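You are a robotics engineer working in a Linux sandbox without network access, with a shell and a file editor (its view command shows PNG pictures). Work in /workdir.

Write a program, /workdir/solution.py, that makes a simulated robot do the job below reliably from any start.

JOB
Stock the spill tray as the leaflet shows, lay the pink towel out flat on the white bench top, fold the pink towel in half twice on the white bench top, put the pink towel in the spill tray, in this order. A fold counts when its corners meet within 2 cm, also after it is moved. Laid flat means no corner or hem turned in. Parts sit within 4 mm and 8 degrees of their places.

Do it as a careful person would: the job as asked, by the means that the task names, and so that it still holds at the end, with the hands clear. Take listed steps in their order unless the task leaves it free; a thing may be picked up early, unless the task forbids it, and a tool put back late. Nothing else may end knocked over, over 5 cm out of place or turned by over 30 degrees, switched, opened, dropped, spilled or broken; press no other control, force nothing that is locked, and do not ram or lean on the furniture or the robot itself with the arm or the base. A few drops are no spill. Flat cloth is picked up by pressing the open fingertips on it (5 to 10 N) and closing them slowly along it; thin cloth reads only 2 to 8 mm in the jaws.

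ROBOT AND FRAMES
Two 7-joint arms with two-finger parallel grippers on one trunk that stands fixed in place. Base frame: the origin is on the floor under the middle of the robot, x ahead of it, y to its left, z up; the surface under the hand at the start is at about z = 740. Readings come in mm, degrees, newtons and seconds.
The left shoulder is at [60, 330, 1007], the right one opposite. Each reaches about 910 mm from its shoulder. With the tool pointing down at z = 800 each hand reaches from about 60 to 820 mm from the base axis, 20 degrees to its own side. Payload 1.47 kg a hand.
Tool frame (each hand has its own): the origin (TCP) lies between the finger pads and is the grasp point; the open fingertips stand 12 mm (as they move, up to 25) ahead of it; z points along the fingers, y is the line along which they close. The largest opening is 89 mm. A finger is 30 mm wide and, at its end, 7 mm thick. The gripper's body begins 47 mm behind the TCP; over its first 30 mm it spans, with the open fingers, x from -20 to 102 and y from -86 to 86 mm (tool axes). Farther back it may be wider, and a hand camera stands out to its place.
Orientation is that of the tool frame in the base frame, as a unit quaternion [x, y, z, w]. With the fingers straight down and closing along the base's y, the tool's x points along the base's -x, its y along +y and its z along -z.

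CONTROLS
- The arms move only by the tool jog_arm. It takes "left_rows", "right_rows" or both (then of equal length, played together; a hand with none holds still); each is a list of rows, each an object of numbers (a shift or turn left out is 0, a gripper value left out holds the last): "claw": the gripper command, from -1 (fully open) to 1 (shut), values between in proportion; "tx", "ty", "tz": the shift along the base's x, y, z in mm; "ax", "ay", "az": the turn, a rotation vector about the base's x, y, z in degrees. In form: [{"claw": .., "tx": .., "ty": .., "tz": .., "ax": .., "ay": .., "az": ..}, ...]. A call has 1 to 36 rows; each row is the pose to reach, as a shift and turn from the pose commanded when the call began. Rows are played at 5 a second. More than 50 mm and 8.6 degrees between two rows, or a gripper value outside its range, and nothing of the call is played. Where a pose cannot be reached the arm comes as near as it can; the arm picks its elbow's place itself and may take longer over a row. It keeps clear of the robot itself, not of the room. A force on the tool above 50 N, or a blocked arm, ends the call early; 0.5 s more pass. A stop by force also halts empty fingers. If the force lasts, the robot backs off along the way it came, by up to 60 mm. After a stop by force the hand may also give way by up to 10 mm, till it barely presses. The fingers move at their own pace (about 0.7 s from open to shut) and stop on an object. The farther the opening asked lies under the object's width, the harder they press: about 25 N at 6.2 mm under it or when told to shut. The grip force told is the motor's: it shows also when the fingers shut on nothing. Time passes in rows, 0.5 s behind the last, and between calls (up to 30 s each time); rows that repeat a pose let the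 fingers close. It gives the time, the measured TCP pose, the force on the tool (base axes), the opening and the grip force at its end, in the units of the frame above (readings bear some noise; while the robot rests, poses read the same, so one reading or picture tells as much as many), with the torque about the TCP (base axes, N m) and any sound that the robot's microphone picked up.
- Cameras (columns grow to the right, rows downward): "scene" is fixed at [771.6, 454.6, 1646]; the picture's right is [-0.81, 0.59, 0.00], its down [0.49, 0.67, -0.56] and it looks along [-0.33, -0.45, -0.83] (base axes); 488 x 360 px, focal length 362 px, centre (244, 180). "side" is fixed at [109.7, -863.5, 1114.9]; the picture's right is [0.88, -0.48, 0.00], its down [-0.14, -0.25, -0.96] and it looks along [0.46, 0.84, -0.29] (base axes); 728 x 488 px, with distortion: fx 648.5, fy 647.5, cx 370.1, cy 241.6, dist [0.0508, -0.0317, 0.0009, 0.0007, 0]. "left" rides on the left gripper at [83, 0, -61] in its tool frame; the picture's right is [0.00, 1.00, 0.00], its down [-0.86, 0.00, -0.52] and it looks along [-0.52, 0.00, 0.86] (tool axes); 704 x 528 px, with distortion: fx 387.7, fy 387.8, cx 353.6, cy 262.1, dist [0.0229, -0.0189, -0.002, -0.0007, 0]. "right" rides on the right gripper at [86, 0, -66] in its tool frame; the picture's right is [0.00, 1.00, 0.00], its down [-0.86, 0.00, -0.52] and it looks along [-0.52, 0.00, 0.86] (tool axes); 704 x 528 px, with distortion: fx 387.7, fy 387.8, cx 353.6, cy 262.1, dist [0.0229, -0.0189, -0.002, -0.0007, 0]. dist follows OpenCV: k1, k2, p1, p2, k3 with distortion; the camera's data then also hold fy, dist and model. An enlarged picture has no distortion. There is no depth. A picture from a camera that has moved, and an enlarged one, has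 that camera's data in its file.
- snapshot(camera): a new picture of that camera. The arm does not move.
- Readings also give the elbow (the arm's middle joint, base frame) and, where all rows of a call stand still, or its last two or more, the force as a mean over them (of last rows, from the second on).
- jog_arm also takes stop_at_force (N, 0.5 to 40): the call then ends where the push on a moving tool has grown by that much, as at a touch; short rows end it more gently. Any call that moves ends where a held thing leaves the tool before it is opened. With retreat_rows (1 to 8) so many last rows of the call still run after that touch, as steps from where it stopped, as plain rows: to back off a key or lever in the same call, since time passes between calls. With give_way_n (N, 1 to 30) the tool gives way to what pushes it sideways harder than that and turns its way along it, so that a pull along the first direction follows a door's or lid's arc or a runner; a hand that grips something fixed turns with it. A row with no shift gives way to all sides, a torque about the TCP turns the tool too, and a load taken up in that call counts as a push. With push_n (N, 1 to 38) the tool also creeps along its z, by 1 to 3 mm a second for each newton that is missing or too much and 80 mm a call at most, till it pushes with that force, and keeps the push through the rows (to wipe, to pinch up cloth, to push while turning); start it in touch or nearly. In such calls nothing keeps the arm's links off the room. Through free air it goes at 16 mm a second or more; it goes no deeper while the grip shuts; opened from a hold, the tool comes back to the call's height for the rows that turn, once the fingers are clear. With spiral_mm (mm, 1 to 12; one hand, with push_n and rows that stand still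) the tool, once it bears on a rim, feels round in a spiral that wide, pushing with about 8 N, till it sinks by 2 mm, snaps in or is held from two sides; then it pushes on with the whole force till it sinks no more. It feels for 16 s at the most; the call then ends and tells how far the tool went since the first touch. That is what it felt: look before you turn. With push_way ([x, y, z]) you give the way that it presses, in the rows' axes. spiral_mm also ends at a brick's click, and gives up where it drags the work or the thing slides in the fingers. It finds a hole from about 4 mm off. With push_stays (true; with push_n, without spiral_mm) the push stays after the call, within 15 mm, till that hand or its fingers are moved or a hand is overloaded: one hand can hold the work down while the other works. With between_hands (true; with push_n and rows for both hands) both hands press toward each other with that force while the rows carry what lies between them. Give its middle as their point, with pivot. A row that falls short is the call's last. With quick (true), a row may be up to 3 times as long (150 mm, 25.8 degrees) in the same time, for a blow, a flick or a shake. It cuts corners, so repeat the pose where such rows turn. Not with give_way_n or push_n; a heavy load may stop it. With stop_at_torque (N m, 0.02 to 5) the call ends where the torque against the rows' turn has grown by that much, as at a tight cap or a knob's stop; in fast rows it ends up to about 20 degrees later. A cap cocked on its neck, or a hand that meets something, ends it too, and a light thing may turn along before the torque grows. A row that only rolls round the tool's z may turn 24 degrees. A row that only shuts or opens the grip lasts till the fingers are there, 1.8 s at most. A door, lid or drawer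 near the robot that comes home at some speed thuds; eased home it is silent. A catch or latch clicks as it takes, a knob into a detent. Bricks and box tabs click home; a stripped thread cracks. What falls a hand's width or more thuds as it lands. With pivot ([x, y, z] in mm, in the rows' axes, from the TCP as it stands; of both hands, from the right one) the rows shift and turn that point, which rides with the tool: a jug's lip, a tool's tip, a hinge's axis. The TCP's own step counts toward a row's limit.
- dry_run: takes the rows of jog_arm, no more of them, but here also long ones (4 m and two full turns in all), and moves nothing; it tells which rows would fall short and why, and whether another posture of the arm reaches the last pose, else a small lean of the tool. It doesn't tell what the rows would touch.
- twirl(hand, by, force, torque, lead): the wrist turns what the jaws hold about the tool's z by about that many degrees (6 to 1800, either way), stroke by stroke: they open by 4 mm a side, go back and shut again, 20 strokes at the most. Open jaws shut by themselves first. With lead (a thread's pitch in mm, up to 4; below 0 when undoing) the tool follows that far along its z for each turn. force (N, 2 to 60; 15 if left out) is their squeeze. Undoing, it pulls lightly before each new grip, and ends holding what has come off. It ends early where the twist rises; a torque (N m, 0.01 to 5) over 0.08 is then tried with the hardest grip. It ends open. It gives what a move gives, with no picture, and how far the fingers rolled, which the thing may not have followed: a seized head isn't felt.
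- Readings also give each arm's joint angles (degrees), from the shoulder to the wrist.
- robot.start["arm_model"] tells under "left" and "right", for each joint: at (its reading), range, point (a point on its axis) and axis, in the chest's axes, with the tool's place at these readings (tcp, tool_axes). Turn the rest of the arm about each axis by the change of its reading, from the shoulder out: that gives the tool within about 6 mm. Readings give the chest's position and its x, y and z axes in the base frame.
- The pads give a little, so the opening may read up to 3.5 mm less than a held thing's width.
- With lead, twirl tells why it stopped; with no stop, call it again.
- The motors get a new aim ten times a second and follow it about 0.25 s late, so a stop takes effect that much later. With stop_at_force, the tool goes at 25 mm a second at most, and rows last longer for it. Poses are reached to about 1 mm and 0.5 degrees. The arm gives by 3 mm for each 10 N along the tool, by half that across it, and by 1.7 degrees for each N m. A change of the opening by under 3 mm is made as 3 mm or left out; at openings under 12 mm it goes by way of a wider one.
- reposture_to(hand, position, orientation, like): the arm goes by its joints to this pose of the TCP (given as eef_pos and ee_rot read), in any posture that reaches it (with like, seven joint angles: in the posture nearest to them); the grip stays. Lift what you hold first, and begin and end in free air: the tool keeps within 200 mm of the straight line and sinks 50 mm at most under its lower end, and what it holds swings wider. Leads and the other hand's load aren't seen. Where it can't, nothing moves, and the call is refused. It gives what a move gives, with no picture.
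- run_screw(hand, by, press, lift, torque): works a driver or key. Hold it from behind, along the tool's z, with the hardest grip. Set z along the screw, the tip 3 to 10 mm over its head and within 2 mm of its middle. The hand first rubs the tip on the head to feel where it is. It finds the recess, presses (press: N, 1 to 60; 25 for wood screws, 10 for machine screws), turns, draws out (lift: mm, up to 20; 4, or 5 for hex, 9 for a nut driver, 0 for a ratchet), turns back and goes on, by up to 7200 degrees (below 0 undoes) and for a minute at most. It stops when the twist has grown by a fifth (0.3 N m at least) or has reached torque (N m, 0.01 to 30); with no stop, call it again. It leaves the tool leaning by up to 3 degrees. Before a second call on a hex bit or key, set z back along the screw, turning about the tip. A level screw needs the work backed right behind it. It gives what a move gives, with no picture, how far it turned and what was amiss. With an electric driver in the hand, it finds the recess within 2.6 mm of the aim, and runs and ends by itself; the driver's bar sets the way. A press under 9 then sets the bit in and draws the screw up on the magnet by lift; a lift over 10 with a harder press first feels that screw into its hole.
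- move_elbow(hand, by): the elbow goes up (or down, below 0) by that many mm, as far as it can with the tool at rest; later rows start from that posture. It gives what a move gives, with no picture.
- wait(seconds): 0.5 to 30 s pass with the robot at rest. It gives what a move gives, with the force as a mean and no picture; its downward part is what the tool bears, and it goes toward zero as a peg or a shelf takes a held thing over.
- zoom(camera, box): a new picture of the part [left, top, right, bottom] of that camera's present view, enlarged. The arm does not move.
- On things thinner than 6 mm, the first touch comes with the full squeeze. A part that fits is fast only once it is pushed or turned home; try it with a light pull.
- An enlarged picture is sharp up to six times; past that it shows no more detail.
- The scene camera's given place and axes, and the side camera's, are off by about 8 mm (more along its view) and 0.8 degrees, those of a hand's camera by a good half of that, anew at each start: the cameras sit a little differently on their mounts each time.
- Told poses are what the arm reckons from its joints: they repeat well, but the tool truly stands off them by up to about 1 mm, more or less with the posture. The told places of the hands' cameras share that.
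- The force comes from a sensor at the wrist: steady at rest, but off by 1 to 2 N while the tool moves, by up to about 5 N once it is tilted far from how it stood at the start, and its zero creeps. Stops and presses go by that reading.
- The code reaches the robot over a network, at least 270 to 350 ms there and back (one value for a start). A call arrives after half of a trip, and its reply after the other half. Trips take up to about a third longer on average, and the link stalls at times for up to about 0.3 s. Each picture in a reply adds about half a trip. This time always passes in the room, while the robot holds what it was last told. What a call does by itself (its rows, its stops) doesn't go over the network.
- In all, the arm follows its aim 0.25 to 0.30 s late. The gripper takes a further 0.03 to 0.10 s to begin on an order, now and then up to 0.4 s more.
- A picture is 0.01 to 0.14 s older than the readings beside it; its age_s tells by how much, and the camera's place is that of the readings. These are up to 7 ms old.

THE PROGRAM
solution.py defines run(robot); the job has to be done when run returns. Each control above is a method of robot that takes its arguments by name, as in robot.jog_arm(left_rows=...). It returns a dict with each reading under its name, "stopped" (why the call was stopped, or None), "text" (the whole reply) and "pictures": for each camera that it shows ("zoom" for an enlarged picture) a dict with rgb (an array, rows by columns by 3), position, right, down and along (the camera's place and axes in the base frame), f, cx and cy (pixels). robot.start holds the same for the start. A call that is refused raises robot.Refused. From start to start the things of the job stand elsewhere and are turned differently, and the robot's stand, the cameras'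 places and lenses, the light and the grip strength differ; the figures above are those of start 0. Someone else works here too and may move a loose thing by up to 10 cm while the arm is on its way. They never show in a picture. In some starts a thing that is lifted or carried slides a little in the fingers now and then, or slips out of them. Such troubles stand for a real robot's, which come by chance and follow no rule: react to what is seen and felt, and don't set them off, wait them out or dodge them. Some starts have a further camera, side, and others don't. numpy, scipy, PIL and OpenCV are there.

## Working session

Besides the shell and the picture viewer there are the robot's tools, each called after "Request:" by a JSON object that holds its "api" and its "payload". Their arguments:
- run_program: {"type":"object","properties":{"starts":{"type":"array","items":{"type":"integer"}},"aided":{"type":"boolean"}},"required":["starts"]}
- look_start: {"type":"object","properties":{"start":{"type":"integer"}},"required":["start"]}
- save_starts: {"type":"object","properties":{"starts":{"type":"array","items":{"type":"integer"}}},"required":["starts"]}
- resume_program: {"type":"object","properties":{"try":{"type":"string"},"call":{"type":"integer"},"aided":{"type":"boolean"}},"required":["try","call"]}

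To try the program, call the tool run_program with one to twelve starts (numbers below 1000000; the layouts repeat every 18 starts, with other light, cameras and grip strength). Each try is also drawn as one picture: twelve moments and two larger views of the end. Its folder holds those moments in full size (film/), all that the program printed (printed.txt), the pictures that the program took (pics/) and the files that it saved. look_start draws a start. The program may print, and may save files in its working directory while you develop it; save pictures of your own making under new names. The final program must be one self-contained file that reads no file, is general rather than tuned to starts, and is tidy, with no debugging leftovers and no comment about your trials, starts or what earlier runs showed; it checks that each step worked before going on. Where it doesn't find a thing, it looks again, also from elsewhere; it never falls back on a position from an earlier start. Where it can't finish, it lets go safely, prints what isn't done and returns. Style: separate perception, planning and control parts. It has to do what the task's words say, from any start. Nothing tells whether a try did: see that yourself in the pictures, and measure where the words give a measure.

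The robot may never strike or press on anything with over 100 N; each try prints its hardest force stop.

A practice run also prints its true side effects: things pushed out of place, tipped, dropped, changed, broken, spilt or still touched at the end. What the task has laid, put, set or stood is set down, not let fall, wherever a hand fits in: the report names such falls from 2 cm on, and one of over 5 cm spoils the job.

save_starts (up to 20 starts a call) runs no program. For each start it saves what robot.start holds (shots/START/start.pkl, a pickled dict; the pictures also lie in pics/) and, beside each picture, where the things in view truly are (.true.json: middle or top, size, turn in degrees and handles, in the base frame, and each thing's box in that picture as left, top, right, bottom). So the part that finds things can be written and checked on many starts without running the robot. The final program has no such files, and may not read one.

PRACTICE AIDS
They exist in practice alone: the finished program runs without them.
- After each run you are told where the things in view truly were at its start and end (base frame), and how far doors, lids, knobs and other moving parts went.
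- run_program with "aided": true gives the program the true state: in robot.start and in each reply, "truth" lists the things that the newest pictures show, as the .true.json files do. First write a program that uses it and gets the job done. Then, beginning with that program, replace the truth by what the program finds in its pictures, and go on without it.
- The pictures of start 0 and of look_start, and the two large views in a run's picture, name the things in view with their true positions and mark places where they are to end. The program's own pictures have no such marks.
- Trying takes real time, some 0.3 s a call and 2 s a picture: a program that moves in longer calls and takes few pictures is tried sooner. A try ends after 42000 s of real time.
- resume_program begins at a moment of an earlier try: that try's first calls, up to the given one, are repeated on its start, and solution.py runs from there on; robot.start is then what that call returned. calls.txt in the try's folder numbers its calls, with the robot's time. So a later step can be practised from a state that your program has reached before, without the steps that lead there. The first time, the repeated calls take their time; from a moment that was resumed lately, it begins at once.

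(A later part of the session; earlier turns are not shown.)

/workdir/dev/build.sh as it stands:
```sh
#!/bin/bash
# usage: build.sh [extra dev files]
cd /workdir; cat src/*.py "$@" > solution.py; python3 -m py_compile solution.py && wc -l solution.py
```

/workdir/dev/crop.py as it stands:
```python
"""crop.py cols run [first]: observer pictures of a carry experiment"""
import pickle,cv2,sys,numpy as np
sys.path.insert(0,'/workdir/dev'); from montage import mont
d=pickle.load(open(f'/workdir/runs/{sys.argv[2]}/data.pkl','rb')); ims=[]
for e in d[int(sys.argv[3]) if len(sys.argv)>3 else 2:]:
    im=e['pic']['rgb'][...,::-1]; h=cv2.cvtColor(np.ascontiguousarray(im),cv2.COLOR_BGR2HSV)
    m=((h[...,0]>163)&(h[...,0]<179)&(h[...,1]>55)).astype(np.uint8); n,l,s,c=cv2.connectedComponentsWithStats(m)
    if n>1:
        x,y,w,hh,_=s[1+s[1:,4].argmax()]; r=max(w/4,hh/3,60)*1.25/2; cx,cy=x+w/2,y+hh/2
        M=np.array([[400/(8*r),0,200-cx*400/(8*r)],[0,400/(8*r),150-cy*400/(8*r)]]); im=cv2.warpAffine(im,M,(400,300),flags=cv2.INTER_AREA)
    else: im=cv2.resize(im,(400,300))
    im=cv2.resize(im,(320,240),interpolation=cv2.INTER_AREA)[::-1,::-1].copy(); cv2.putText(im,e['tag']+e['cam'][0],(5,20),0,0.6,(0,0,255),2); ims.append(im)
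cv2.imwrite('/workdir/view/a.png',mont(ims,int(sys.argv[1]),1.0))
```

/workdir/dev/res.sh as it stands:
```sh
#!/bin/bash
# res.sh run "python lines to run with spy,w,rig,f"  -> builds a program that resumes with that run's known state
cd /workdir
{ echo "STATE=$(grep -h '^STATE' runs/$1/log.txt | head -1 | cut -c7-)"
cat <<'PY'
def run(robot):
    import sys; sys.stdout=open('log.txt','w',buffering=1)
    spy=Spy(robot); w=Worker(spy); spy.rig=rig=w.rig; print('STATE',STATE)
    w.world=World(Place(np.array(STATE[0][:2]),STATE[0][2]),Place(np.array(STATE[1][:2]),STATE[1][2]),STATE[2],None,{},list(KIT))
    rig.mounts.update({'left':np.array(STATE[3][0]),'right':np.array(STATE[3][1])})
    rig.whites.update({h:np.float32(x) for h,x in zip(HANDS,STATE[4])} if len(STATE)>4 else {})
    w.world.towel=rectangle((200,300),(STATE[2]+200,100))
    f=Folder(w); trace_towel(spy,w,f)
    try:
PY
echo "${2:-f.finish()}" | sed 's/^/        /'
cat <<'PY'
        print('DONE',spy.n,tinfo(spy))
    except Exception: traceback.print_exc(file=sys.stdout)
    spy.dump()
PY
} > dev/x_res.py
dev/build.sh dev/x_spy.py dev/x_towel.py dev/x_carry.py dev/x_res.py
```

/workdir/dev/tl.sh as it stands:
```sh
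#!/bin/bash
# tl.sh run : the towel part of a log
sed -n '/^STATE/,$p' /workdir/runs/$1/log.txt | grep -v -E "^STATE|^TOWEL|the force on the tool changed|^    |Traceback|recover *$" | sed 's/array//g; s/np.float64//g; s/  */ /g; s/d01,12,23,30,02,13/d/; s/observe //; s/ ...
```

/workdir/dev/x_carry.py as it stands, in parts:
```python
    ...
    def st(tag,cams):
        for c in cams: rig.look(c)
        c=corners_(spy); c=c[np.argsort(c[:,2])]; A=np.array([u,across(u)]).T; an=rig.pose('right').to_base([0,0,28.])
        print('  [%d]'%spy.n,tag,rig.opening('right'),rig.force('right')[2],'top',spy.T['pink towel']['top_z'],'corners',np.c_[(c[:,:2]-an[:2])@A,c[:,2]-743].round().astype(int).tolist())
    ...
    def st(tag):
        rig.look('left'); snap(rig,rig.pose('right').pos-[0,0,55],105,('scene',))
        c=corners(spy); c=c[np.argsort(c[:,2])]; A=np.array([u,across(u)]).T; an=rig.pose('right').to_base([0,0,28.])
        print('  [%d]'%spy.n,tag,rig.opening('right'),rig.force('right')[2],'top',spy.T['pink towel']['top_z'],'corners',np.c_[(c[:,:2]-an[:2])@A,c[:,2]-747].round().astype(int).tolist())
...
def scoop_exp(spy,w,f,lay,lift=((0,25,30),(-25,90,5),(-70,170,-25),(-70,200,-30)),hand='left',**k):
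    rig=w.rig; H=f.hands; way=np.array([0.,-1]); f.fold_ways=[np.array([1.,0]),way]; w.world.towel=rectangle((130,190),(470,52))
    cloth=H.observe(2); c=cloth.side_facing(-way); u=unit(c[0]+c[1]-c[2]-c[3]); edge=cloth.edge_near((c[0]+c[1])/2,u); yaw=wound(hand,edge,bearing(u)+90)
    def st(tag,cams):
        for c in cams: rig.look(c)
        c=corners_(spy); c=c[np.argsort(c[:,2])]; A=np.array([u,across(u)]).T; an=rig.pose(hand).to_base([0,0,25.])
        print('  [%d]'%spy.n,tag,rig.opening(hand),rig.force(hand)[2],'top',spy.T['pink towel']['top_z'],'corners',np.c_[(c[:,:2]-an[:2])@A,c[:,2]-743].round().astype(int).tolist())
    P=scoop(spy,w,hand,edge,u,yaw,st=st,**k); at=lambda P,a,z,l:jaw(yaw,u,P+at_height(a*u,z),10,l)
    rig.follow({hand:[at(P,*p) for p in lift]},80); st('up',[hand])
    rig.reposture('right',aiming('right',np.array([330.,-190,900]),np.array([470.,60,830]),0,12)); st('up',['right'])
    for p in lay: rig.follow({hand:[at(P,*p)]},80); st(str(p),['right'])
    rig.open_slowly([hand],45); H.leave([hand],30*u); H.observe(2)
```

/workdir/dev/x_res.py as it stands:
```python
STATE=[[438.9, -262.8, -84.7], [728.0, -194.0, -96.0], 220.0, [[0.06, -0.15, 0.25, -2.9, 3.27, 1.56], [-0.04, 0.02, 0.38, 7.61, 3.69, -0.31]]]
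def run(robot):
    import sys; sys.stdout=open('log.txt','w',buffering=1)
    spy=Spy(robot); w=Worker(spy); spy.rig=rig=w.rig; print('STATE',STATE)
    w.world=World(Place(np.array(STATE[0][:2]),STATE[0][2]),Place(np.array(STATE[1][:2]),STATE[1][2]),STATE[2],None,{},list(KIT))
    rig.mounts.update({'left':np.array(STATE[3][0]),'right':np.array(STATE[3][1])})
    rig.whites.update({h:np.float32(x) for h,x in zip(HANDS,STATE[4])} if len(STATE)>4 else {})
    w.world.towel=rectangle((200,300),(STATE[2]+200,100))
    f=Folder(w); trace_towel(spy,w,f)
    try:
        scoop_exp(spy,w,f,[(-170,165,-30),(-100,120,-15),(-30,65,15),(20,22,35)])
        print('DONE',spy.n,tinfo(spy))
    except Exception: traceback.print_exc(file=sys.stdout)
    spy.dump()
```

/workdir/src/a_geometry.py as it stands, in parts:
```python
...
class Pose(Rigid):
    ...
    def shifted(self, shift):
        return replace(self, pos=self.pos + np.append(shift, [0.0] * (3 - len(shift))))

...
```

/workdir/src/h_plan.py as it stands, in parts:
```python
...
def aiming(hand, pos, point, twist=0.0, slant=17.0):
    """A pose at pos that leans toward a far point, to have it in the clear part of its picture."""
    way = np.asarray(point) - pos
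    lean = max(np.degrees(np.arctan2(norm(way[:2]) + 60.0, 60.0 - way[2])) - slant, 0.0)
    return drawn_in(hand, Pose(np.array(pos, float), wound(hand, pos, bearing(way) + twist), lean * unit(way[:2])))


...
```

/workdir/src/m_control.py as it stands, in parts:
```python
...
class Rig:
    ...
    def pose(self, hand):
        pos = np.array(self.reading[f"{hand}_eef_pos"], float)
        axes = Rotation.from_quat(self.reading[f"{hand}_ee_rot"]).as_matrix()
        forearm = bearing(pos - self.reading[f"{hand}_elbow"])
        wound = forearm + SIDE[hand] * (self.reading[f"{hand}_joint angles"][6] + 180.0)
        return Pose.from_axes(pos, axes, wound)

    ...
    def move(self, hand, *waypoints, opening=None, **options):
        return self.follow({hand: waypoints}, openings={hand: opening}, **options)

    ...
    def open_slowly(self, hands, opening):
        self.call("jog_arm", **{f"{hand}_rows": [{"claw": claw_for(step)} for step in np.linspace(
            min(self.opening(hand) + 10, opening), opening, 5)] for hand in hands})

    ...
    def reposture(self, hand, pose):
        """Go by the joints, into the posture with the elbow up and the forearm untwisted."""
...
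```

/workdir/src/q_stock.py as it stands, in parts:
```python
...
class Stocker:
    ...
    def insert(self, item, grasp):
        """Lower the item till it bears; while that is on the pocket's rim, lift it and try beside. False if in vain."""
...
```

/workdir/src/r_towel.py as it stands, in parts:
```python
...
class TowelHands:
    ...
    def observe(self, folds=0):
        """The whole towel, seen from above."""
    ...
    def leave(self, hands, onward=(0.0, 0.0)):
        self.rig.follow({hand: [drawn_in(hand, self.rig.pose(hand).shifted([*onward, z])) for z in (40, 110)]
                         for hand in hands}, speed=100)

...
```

```bash
cd /workdir && dev/tl.sh 042_start17; python3 dev/crop.py 3 042_start17 1
```

```text
 [2 t847] f2 cover 0.24 mid [471 52] ang -2 sides [191 130 177 133] mis [15 5 3] dbt 4.7 | open 0.26 top 770 z[0, 20, 12, 6] d [4, 4, 3, 5, 8, 2] REL [[5, 2], [8, 2], [4, 0]]
 [6] under 61.6 -0.7 top 775.0 corners [[-135, -65, 0], [-140, -68, 6], [-144, -68, 12], [-139, -66, 19]]
 [8] closed 10.0 4.0 top 772.0 corners [[-159, -65, 0], [-164, -69, 6], [-159, -67, 12], [-149, -65, 20]]
 [10] up 9.2 -0.6 top 963.0 corners [[23, -66, 20], [47, -74, 37], [8, -67, 38], [-16, -61, 45]]
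 [12] up 9.2 -1.0 top 963.0 corners [[7, -65, 19], [31, -76, 36], [-5, -66, 38], [-22, -60, 46]]
 [14] (-170, 165, -30) 9.2 -0.6 top 929.0 corners [[48, -71, 0], [-1, -65, 3], [39, -76, 7], [-23, -57, 11]]
 [16] (-100, 120, -15) 9.2 -0.5 top 888.0 corners [[-18, -71, 0], [-72, -63, 0], [-27, -77, 5], [-88, -62, 9]]
 [18] (-30, 65, 15) 8.8 -0.5 top 835.0 corners [[-75, -67, 0], [-81, -75, 5], [-128, -66, 5], [-135, -68, 17]]
 [20] (20, 22, 35) 8.8 -0.5 top 789.0 corners [[-97, -67, 0], [-103, -75, 5], [-150, -67, 12], [-150, -67, 29]]
 [27 t895] f2 cover 0.23 mid [471 82] ang -4 sides [178 134 165 127] mis [27 11 9] dbt 4.2 | open 0.25 top 775 z[5, 28, 11, 0] d [47, 0, 53, 9, 47, 53] REL [[7, 7], [53, -3], [53, -3]]
DONE 27 open 0.25 top 775 z[5, 28, 11, 0] d [47, 0, 53, 9, 47, 53]
REAL 171 {'jog_arm': 144, 'snapshot': 21, 'reposture_to': 3} 10 pics
```

View /workdir/view/a.png

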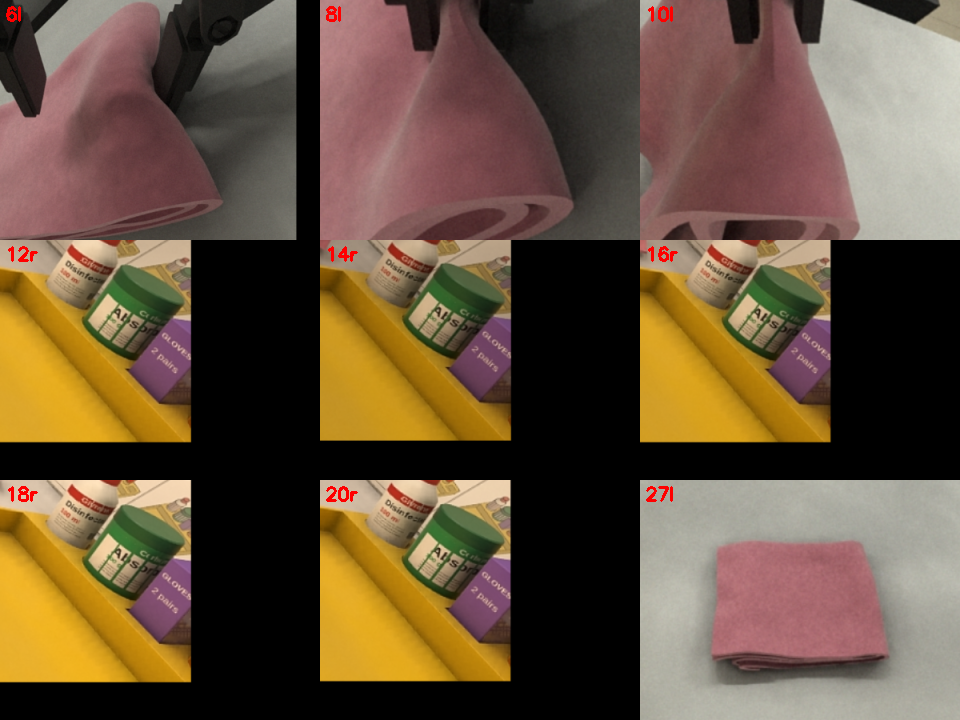

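```bash
cd /workdir && python3 - <<'EOF'
import sys; sys.path.insert(0,'/workdir/dev'); from ed import *
sub('dev/x_carry.py',"rig.reposture('right',aiming('right',np.array([330.,-190,900]),np.array([470.,60,830]),0,12)); st('up',['right'])","rig.reposture('right',aiming('right',np.array([200.,-130,900]),np.array([470.,70,800]),0,22)); st('up',['right'])")
sub('dev/x_carry.py',"    rig.open_slowly([hand],45); H.leave([hand],30*u); H.observe(2)","    rig.open_slowly([hand],45); st('open',['right']); rig.move(hand,rig.pose(hand).shifted([*(25*u),15]),speed=60); H.leave([hand],20*u); st('left',['right']); H.observe(2)")
sub('dev/crop.py',"(h[...,0]>163)&(h[...,0]<179)&(h[...,1]>55)","(h[...,0]>167)&(h[...,1]>55)&(h[...,1]<170)")
EOF
dev/res.sh 029_start17 "scoop_exp(spy,w,f,[(-170,200,0),(-150,160,0),(-85,138,0),(-20,80,0),(25,22,0)],lift=((0,25,30),(-25,90,10),(-70,170,0),(-70,200,0)))"
```

```text
2471 solution.py
```

Request:
{"api": "resume_program", "payload": {"try": "031_start17", "call": 385, "aided": true}}

```text
start 17: the program ran to its end; ended at 903 s after 34 calls; force stops 0; side effects: none; picture: runs/043_start17/film.png
truly, at the start (base frame, mm): spill tray middle [438.0, -263.0, 756.0], turned -85.0 degrees; disinfectant bottle middle [719.0, 172.0, 796.0], turned 117.0 degrees; absorbent shaker middle [451.0, 370.0, 785.0], turned 145.0 degrees; glove pack middle [488.0, 143.0, 782.0], turned -14.0 degrees; waste bag roll middle [466.0, 234.0, 787.0], turned -75.0 degrees; wipe pack middle [340.0, 345.0, 777.0], turned -148.0 degrees; pink towel middle [379.0, 37.0, 760.0], its own corners [[403.0, 72.0, 743.0], [453.0, -55.0, 743.0], [284.0, -71.0, 743.0], [380.0, 94.0, 794.0]], 30% lying open; white bench top top [578.0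, -80.0, 740.0], turned -90.0 degrees; spill tray top [404.0, -267.0, 744.0], turned -85.0 degrees; leaflet middle [728.0, -194.0, 873.0], turned -97.0 degrees
truly, at the end (base frame, mm): spill tray middle [438.0, -263.0, 756.0], turned -85.0 degrees; disinfectant bottle middle [527.0, -158.0, 800.0], turned -28.0 degrees; absorbent shaker middle [533.0, -212.0, 789.0], turned -14.0 degrees; glove pack middle [537.0, -263.0, 786.0], turned -85.0 degrees; waste bag roll middle [540.0, -304.0, 791.0], turned 126.0 degrees; wipe pack middle [546.0, -351.0, 781.0], turned 5.0 degrees; pink towel middle [477.0, 94.0, 752.0], its own corners [[544.0, 17.0, 743.0], [543.0, 5.0, 762.0], [541.0, 0.0, 753.0], [538.0, -4.0, 746.0]], 26% lying open; white bench top top [578.0, -80.0, 740.0], turned -90.0 degrees; spill tray top [404.0, -267.0, 744.0], turned -85.0 degrees; leaflet middle [728.0, -194.0, 873.0], turned -97.0 degrees
```

```bash
cd /workdir && dev/tl.sh 043_start17; python3 dev/crop.py 3 043_start17 4
```

```text
 [2 t847] f2 cover 0.24 mid [471 52] ang -2 sides [191 130 177 133] mis [15 5 3] dbt 4.7 | open 0.26 top 770 z[0, 20, 12, 6] d [4, 4, 3, 5, 8, 2] REL [[5, 2], [8, 2], [4, 0]]
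 [6] under 61.6 -0.7 top 775.0 corners [[-135, -65, 0], [-140, -68, 6], [-144, -68, 12], [-139, -66, 19]]
 [8] closed 10.0 4.0 top 772.0 corners [[-159, -65, 0], [-164, -69, 6], [-159, -67, 12], [-149, -65, 20]]
 [10] up 9.2 -1.0 top 970.0 corners [[4, -64, 20], [31, -68, 30], [-6, -67, 41], [-16, -67, 54]]
 [13] up 9.2 -1.1 top 970.0 corners [[-2, -64, 20], [22, -71, 30], [-13, -66, 42], [-26, -66, 55]]
 [15] (-170, 200, 0) 9.2 -0.5 top 972.0 corners [[-8, -65, 22], [15, -72, 31], [-18, -66, 44], [-30, -66, 57]]
 [17] (-150, 160, 0) 9.2 -0.7 top 932.0 corners [[24, -73, 0], [1, -67, 0], [-7, -68, 3], [-28, -65, 17]]
 [19] (-85, 138, 0) 9.2 -0.7 top 909.0 corners [[-36, -74, 0], [-57, -69, 0], [-62, -71, 4], [-60, -72, 11]]
 [21] (-20, 80, 0) 9.2 -0.8 top 851.0 corners [[-99, -73, 1], [-120, -69, 2], [-125, -71, 7], [-121, -73, 17]]
 [23] (25, 22, 0) 9.2 -0.1 top 794.0 corners [[-131, -77, 0], [-152, -72, 4], [-148, -74, 11], [-143, -77, 19]]
 [25] open 45.2 -0.27 top 787.0 corners [[-131, -77, 0], [-152, -72, 3], [-148, -75, 10], [-143, -77, 19]]
 [28] left 45.2 -0.2 top 772.0 corners [[-176, -76, 0], [-197, -71, 3], [-193, -74, 10], [-188, -76, 19]]
 [33 t902] f2 cover 0.25 mid [475 91] ang -1 sides [194 135 178 132] mis [14 7 9] dbt 3.2 | open 0.26 top 772 z[0, 19, 10, 3] d [12, 5, 5, 21, 17, 10] REL [[21, -6], [17, -3], [12, -1]]
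DONE 33 open 0.26 top 772 z[0, 19, 10, 3] d [12, 5, 5, 21, 17, 10]
REAL 190 {'jog_arm': 158, 'snapshot': 26, 'reposture_to': 4} 13 pics
```

View /workdir/view/a.png

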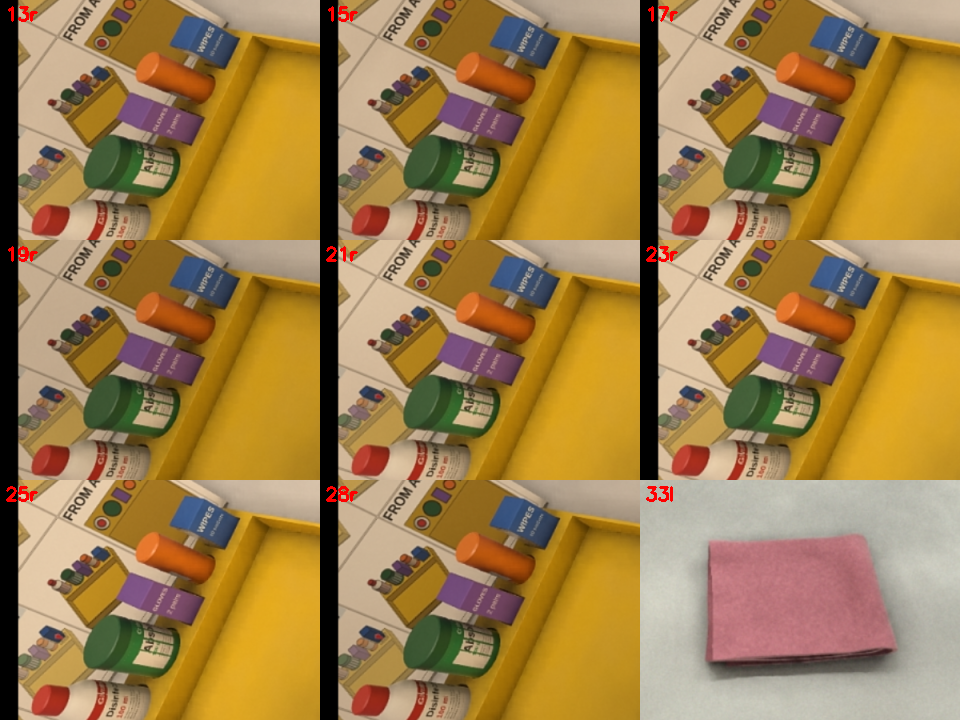

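```bash
cd /workdir && wc -l src/*.py && cat src/i_cloth_plan.py
```

```text
   234 src/a_geometry.py
   139 src/b_things.py
   225 src/c_percept.py
   210 src/d_percept2.py
   115 src/e_cloth.py
   288 src/h_plan.py
   363 src/i_cloth_plan.py
   127 src/m_control.py
   141 src/p_bench.py
   188 src/q_stock.py
   215 src/r_towel.py
  2245 total


# ======================================================================================
# Planning: room for handling the towel
# ======================================================================================

HANG_Z = 1160.0
LAY_Z = 772.0
ARMS_APART = 160.0


@dataclass(frozen=True)
class Pinch:
    """How cloth is taken: from which opening, with what push, on how many layers, and the least it then reads."""
    opening: float
    push: float
    layers: int
    least: float

    @property
    def z(self):
        return BENCH_Z + fingertip_lead(0) + 0.55 * self.layers * TOWEL_LAYER


def pinch_poses(hand, xy, way, pinch):
    """The poses at xy that close across this way, the one that winds the wrist less first."""
    middle = middle_yaw(hand, xy)
    yaws = sorted((wound(hand, xy, bearing(way) + turn) for turn in (0, 180)), key=lambda yaw: abs(yaw - middle))
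    return [pose for pose in (Pose(at_height(xy, pinch.z), yaw) for yaw in yaws) if can_take(hand, pose)]


def leaning_out(hand, pose):
    """The pose, its fingers leant away from the shoulder if the arm needs that to reach it."""
    outward = unit((pose.pos - SHOULDER[hand])[:2])
    leant = (replace(pose, lean=pose.lean + angle * outward) for angle in np.arange(0.0, 31.0, 3.0))
    return next((option for option in leant if in_reach(hand, option.shifted(10 * outward))), pose)


def reach_at(z):
    """How far from its shoulder, seen from above, a hand reaches with its fingers down."""
    return np.sqrt(ARM_SPAN[1] ** 2 - (z + WRIST_BEHIND_TCP - SHOULDER["left"][2]) ** 2) + WRIST_OFFSET


class Room:
    """The space that the towel and the hands have on the bench."""

    def __init__(self, world):
        self.world = world
        self.obstacles = Obstacles(world.solids(towel=False))
        self.grid = LevelMap((-200, -1100), (1300, 1100), 5.0)
        bench = self.grid.fill(rectangle((520, 1000), (world.front_x + 260, 0)))
        tall = np.any([self.grid.fill(hull_of(s[:, :2])) for s in world.solids(towel=False, tray=False)], 0)
        taken = ~bench | tall | self.grid.fill(world.tray.to_base(rectangle(TRAY_SIZE)))
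        self.to_anything, self.to_tall = (ndimage.distance_transform_edt(~mask) * self.grid.cell
                                          for mask in (taken, tall))

    def distance(self, distances, points):
        cells = np.clip(np.round(self.grid.to_cells(points)).astype(int), 0, np.array(distances.shape[::-1]) - 1)
        return distances[cells[..., 1], cells[..., 0]]

    def fits(self, paths, opening):
        """Whether the hands can go these ways in step, clear of the things on the bench and of each other."""
        if not all(can_take(hand, pose) for hand, path in paths.items() for pose in path):
            return False
        points = hand_points(opening)
        for poses in zip(*paths.values()):
            bodies = [pose.to_base(points) for pose in poses]
            arms = [np.linspace(SHOULDER[hand][:2], pose.pos[:2], 20) for hand, pose in zip(paths, poses)]
            if self.obstacles.gap(bodies) < 8 or len(poses) == 2 and (
                    least_distance(*arms) < ARMS_APART or least_distance(*bodies) < 25):
                return False
        return True

    def fits_pinch(self, poses, pinch):
        return (self.fits({hand: [pose] for hand, pose in poses.items()}, pinch.opening)
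                and self.fits({hand: [pose.shifted(LOOK_BACK * UP)] for hand, pose in poses.items()}, FULL_OPENING))

    @property
    def hanging_spot(self):
        """Where the right hand holds the towel up: well over the bench, and left of the tray."""
        return np.array([min(self.world.front_x + 190, 470.0),
                         max(tray_solid(self.world.tray)[:, 1].max() + 60, -30.0)])


def least_distance(first, second):
    return cKDTree(first).query(second)[0].min()


# ======================================================================================
# Planning: spreading the towel
# ======================================================================================

TIP_PINCH = Pinch(44.0, 7.0, 1, 2.2)
TOP_PINCH = Pinch(30.0, 6.0, 1, 2.2)
TIP_INSET = 18.0
TAUT_SHORTFALL = 48.0


@dataclass(frozen=True)
class Line:
    """Two hands side by side: their middle, the bearing from the right one to the left one, and their distance."""
    middle: np.ndarray
    way: float
    span: float

    def spot(self, hand):
        return self.middle + at_height(SIDE[hand] * self.span / 2 * heading(self.way), 0.0)

    def toward(self, other, share):
        return Line(*(a + share * (b - a) for a, b in
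                      ((self.middle, other.middle), (self.way, other.way), (self.span, other.span))))


@dataclass(frozen=True)
class Hold:
    """The towel held by two tips. side is 1 where its body lies to the left of the line, else -1; the yaws,
    counted from the line's bearing, point each hand along its corner's diagonal."""
    pinches: dict
    line: Line
    side: float
    yaws: dict

    def paths(self, lines):
        return {hand: [leaning_out(hand, Pose(line.spot(hand), line.way + self.yaws[hand])) for line in lines]
                for hand in HANDS}

    def lifting(self, room):
        """The lines from the pinches up to where the towel hangs free."""
        span = min(self.line.span, 330.0) - 14
        low = Line(self.line.middle + 70 * UP, self.line.way, span)
        high = replace(low, middle=low.middle + 170 * UP)
        return [low] + [high.toward(hanging(room, span), share) for share in np.linspace(0, 1, 7)]


def hanging(room, span):
    return Line(at_height(room.hanging_spot + [0, span / 2], HANG_Z), 90.0, span)


def pair_cost(first, second):
    """How unlikely two tips are to be the ends of one side, a long one for choice."""
    distance = norm(first.xy - second.xy)
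    misfit = min(abs(distance - TOWEL_LONG + 6), abs(distance - TOWEL_SHORT + 6) + 12)
    return first.doubt + second.doubt + min(misfit / 12, 2.5)


def holds_on(room, cloth, tips):
    """The ways in which the hands can take these tips, one each, and hang the towel up."""
    spots = {hand: tip.xy + TIP_INSET * tip.inward for hand, tip in tips.items()}
    between = spots["left"] - spots["right"]
    line = Line(at_height((spots["left"] + spots["right"]) / 2, TIP_PINCH.z), 90 + wrap(bearing(between) - 90),
                norm(between))
    side = 1.0 if (cloth.middle - line.middle[:2]) @ across(between) > 0 else -1.0
    diagonals = {"right": 45 * side, "left": 180 - 45 * side}
    for poses in itertools.product(*(pinch_poses(hand, spots[hand], tips[hand].inward, TIP_PINCH) for hand in HANDS)):
        pinches = dict(zip(HANDS, poses))
        hold = Hold(pinches, line, side, {
            hand: pose.yaw - line.way + wrap(line.way + diagonals[hand] - bearing(tips[hand].inward))
            for hand, pose in pinches.items()})
        lines = hold.lifting(room) + [hanging(room, 420.0)]
        if room.fits_pinch(pinches, TIP_PINCH) and room.fits(hold.paths(lines), 10.0):
            yield hold


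def ranked_tips(cloth, shunned):
    """The towel's tips, likeliest corner first; those near the shunned spots count as less likely."""
    tips = [replace(tip, doubt=tip.doubt + 1.5 * sum(norm(tip.xy - spot) < 50 for spot in shunned))
            for tip in cloth.tips()]
    return sorted(tips, key=lambda tip: tip.doubt)


def choose_hold(room, cloth, shunned):
    """The best two-handed hold for spreading the towel, or None."""
    tips = [tip for tip in ranked_tips(cloth, shunned) if room.distance(room.to_anything, tip.xy + 10 * tip.inward) > 0]
    pairs = sorted(itertools.permutations(tips, 2), key=lambda pair: pair_cost(*pair) + (
        abs(wrap(bearing(pair[0].xy - pair[1].xy) - 90)) / 120) ** 2)
    return next((hold for pair in pairs for hold in holds_on(room, cloth, dict(zip(HANDS, pair)))), None)


def laying(room, hold, span):
    """The lines that take the hanging towel to where its lower edge lands, and those that draw it out from there."""
    by_long_side = span > (TOWEL_LONG + TOWEL_SHORT) / 2 - TAUT_SHORTFALL
    length = TOWEL_SHORT if by_long_side else TOWEL_LONG
    start_z = LAY_Z + length + 5
    middles = LevelMap((room.world.front_x + 100, -60), (700, 380), 12.0).points.reshape(-1, 2)
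    best_place = np.array([min(room.world.front_x + 190, 490.0), 150.0])
    options = []
    for way, drag in itertools.product(np.arange(15.0, 166.0, 7.5), (35, 15, 0, -60, -150)):
        along, behind = heading(way), hold.side * across(heading(way))
        ends = middles - (length / 2 - 13) * behind
        starts = ends + (length + drag) * behind
        swept = along_outline(rectangle((span + 50, length + max(drag, 0) + 30), (0, (length + max(drag, 0)) / 2)),
                              25.0)[0] @ [along, behind]
        good = room.distance(room.to_anything, ends[:, None] + swept).min(1) > 8
        costs = (np.linalg.norm(middles - best_place, axis=1) / 20 + (35 - drag) / 8
                 + abs(wrap(way - (90 if by_long_side else 0), 180)) / 6)
        for hand in HANDS:
            aside = SIDE[hand] * span / 2 * along
            good &= np.linalg.norm(starts + aside - SHOULDER[hand][:2], axis=1) < reach_at(start_z) + 70
            for corners in (ends + aside, ends + aside + (length - 26) * behind):
                costs += np.maximum(np.linalg.norm(corners - SHOULDER[hand][:2], axis=1) - reach_at(LAY_Z) + 35, 0) / 3
                costs += np.maximum(120 - room.distance(room.to_tall, corners), 0) / 3
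        options += [(costs[k], way, starts[k], ends[k]) for k in np.flatnonzero(good)[np.argsort(costs[good])[:12]]]
    for _, way, start, end in sorted(options, key=lambda option: option[0]):
        over, down = Line(at_height(start, start_z), way, span), Line(at_height(end, LAY_Z), way, span)
        high = replace(over, middle=at_height(start, min(start_z + 40, HANG_Z)))
        there = [hanging(room, span).toward(high, share) for share in np.linspace(0.2, 1, 5)] + [over]
        low = Line(at_height(end + 25 * unit(start - end), LAY_Z + 12), way, span)
        drawing = [over.toward(low, share) for share in (0.25, 0.5, 0.75, 1.0)]
        drawing += [down, replace(down, middle=at_height(end + 6 * unit(start - end), LAY_Z))]
        if room.fits(hold.paths(there + drawing), TIP_PINCH.opening):
            return there, drawing
    return [hanging(room, span)], [replace(hanging(room, span), middle=at_height(hanging(room, span).middle, 830.0))]


def choose_spot(room, cloth, shunned, pinch, inset):
    """A hand and its pose for taking the towel at one spot, so far inside a tip or else anywhere; or None."""
    spots = [(tip.xy + inset * tip.inward, tip.inward) for tip in ranked_tips(cloth, shunned)]
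    spots += [(cloth.middle + share * (xy - cloth.middle), unit(cloth.middle - xy))
              for share in (0.7, 0.4, 0.1) for xy in cloth.outline[::25]]
    for (xy, way), hand in itertools.product(spots, HANDS):
        on_rack = TRAY_TOP - BENCH_Z if room.world.levels_at(xy)[-1:] == [TRAY_TOP] else 0.0
        for pose in pinch_poses(hand, xy, way, pinch):
            if xy[0] > room.world.front_x + 12 and room.fits_pinch({hand: pose.shifted(on_rack * UP)}, pinch):
                return hand, pose.shifted(on_rack * UP)
    return None


def trailing(room, hand, pose):
    """One hand's way to lift the towel clear by one spot, and to draw it out to the left on the bench."""
    start = room.hanging_spot
    poses = [pose.shifted(100 * UP), pose.at_z(HANG_Z), replace(pose, pos=at_height(start, HANG_Z + 70))]
    poses += [replace(pose, pos=at_height(start + [0, y], z)) for y, z in ((5, HANG_Z + 30), (195, 985), (390, 790), (405, LAY_Z))]
    return [drawn_in(hand, leaning_out(hand, replace(p, lean=np.zeros(2)))) for p in poses]


# ======================================================================================
# Planning: folding the towel and putting it in the tray
# ======================================================================================

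@dataclass(frozen=True)
class Fold:
    """How an edge is taken over: pinched so far inside it, along an arc so high, to so far short of the other edge,
    where the fingers lean back at a height, open so far, and leave onward by so much."""
    pinch: Pinch
    inset: float
    arc: float
    short: float
    lean: float
    end_z: float
    release: float
    onward: float


FIRST_FOLD = Fold(Pinch(40.0, 7.0, 1, 2.2), 14.0, 90.0, 35.0, 15.0, 780.0, 26.0, 25.0)
SECOND_FOLD = Fold(Pinch(50.0, 7.0, 2, 7.0), 1.0, 125.0, 62.0, 40.0, 792.0, 30.0, 40.0)
PILE_PINCH = Pinch(80.0, 9.0, 4, 14.0)
LAYER_CREEP = 8.0


def fold_paths(room, cloth, fold, lanes, way, fingers_across):
    """The hands' ways for a fold, or None. Each lane runs that way from one edge to the other."""
    ends = [(cloth.edge_near(start, -way) + fold.inset * way, cloth.edge_near(end, way) - fold.short * way)
            for start, end in lanes]
    for hands in itertools.permutations(HANDS, len(lanes)):
        for poses in itertools.product(*(pinch_poses(hand, start, fingers_across, fold.pinch)
                                         for hand, (start, _) in zip(hands, ends))):
            paths = {}
            for hand, pose, (_, end) in zip(hands, poses, ends):
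                goal = Pose(at_height(end, fold.end_z), pose.yaw, -fold.lean * way)
                paths[hand] = [pose.toward(goal, (1 - np.cos(t)) / 2).shifted(fold.arc * np.sin(t) * UP)
                               for t in np.linspace(0, np.pi, 15)]
            leaving = {hand: path + [path[-1].shifted([*(fold.onward * way), 40])] for hand, path in paths.items()}
            if room.fits_pinch(dict(zip(hands, poses)), fold.pinch) and room.fits(leaving, fold.release):
                return paths
    return None


def toward_right_hand(cloth):
    """The direction along the towel's length in which its end lies nearer to the right shoulder."""
    corners = cloth.corners()
    along = unit(corners[1] + corners[2] - corners[0] - corners[3])
    return along * np.sign(along @ (SHOULDER["right"][:2] - cloth.middle))


def first_fold(room, cloth):
    """Both hands take a long edge onto the other. The upper layer is laid a little toward the end that will lie
    still in the second fold, in which it creeps the other way. Returns the paths and their way, or None."""
    creep = LAYER_CREEP * toward_right_hand(cloth)
    for first in ([1, 0], [-1, 0]):
        inward = across(creep) * np.sign(across(creep) @ first)
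        corners = cloth.side_facing(inward)
        way, along = unit(corners[2] + corners[3] - corners[0] - corners[1]), unit(corners[1] - corners[0])
        lanes = [(corners[0] + 18 * along, corners[3] + 18 * along + creep),
                 (corners[1] - 18 * along, corners[2] - 18 * along + creep)]
        paths = fold_paths(room, cloth, FIRST_FOLD, lanes, way, along)
        if paths:
            return paths, way
    return None


def second_fold(room, cloth, loose_way):
    """One hand takes the far end onto the end nearer to the right hand, holding it nearer to the loose edges."""
    corners = cloth.side_facing(loose_way)
    way = toward_right_hand(cloth)
    start, end = sorted(corners[:2], key=lambda corner: corner @ way)
    way = unit(end - start)
    inward = across(way) * np.sign(across(way) @ -loose_way)
    paths = fold_paths(room, cloth, SECOND_FOLD, [(start + 58 * inward, end + 58 * inward)], way, way)
    return paths and (paths, way)


# The folded towel is pinched so far inside its loose end and off its middle, toward its closed side.
PILE_INSET, PILE_OFFSET = 26.0, 10.0
PILE_DEPTH = 28.0
PILE_HIGH_Z = 1050.0
# Steps toward its loose end, toward its open side and up, and the fingers' lean in the first two of these ways.
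# The first lean keeps it from kinking; the second, and the sweep sideways, lay its loose layers outward.
PILE_LIFT = ((0, 0, 25, 8, 0), (-12, 0, 70, 24, 0), (-35, 0, 130, 40, 0), (-35, 0, 180, 40, 0))
PILE_LAY = ((-110, 16, 190, 40, 0), (-110, 16, 140, 40, 0), (-64, 28, 110, 32, 8), (-28, 42, 70, 20, 18),
            (-12, 24, 42, 10, 18), (-4, 2, 22, 3, 10), (0, 0, 5, 0, 0))


def pile_poses(flat, onward, outward, steps):
    """The right hand's poses for these steps from where the pile lies flat, leaning as far as the arm can."""
    poses = []
    for along, aside, up, lean, roll in steps:
        spot = flat.shifted([*(along * onward + aside * outward), up])
        leant = [replace(spot, lean=angle * onward + roll * outward) for angle in np.arange(lean, -1, -4)]
        leant = [pose.shifted(-PILE_DEPTH * (pose.axes[:, 2] + UP)) for pose in leant]
        away = 10 * unit((spot.pos - SHOULDER["right"])[:2])
        poses.append(next((pose for pose in leant if in_reach("right", pose.shifted(away))), leaning_out("right", spot)))
    return poses


def swinging(start, goal):
    """The way across, over everything in the tray, with the lean turning as the hand does."""
    turn = goal.yaw - start.yaw
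    return [drawn_in("right", replace(start.toward(goal, share).at_z(PILE_HIGH_Z), lean=turn2(share * turn) @ (
        (1 - share) * start.lean + share * turn2(-turn) @ goal.lean))) for share in np.linspace(0, 1, 9)]


def into_tray(room, cloth, open_way, loose_way):
    """The right hand's pinch on the folded towel's loose end, its way up, and its way into the well; or None."""
    tray = room.world.tray
    corners = cloth.side_facing(loose_way)
    way = unit(corners[0] + corners[1] - corners[2] - corners[3])
    side = np.sign(across(way) @ open_way)
    spot = cloth.edge_near((corners[0] + corners[1]) / 2, way) - PILE_INSET * way - PILE_OFFSET * side * across(way)
    options = []
    for pose, end, aside in itertools.product(pinch_poses("right", spot, way, PILE_PINCH), (1, -1), (21, 15, 9)):
        onward = end * heading(tray.yaw)
        xy = tray.to_base(np.array(WELL_CENTRE)) + (WELL_SIZE[0] / 2 - 56) * onward - aside * side * across(onward)
        goal = Pose(at_height(xy, pose.pos[2] + TRAY_FLOOR - BENCH_Z),
                    wound("right", xy, pose.yaw + bearing(onward) - bearing(way)))
        up = pile_poses(pose, way, side * across(way), PILE_LIFT)
        down = pile_poses(goal, onward, side * across(onward), PILE_LAY)
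        over = swinging(up[-1], down[0])
        if (room.fits_pinch({"right": pose}, PILE_PINCH) and room.fits({"right": up + over + down}, 24.0)
                and room.fits({"right": [goal]}, PILE_PINCH.opening)):
            cost = (abs(goal.yaw - pose.yaw) + abs(pose.yaw - middle_yaw("right", spot)) / 3 - 8 * aside
                    - 8 * (down[1].lean @ onward))
            options.append((cost, pose, up, over + down))
    return min(options, key=lambda option: option[0])[1:] if options else None
```

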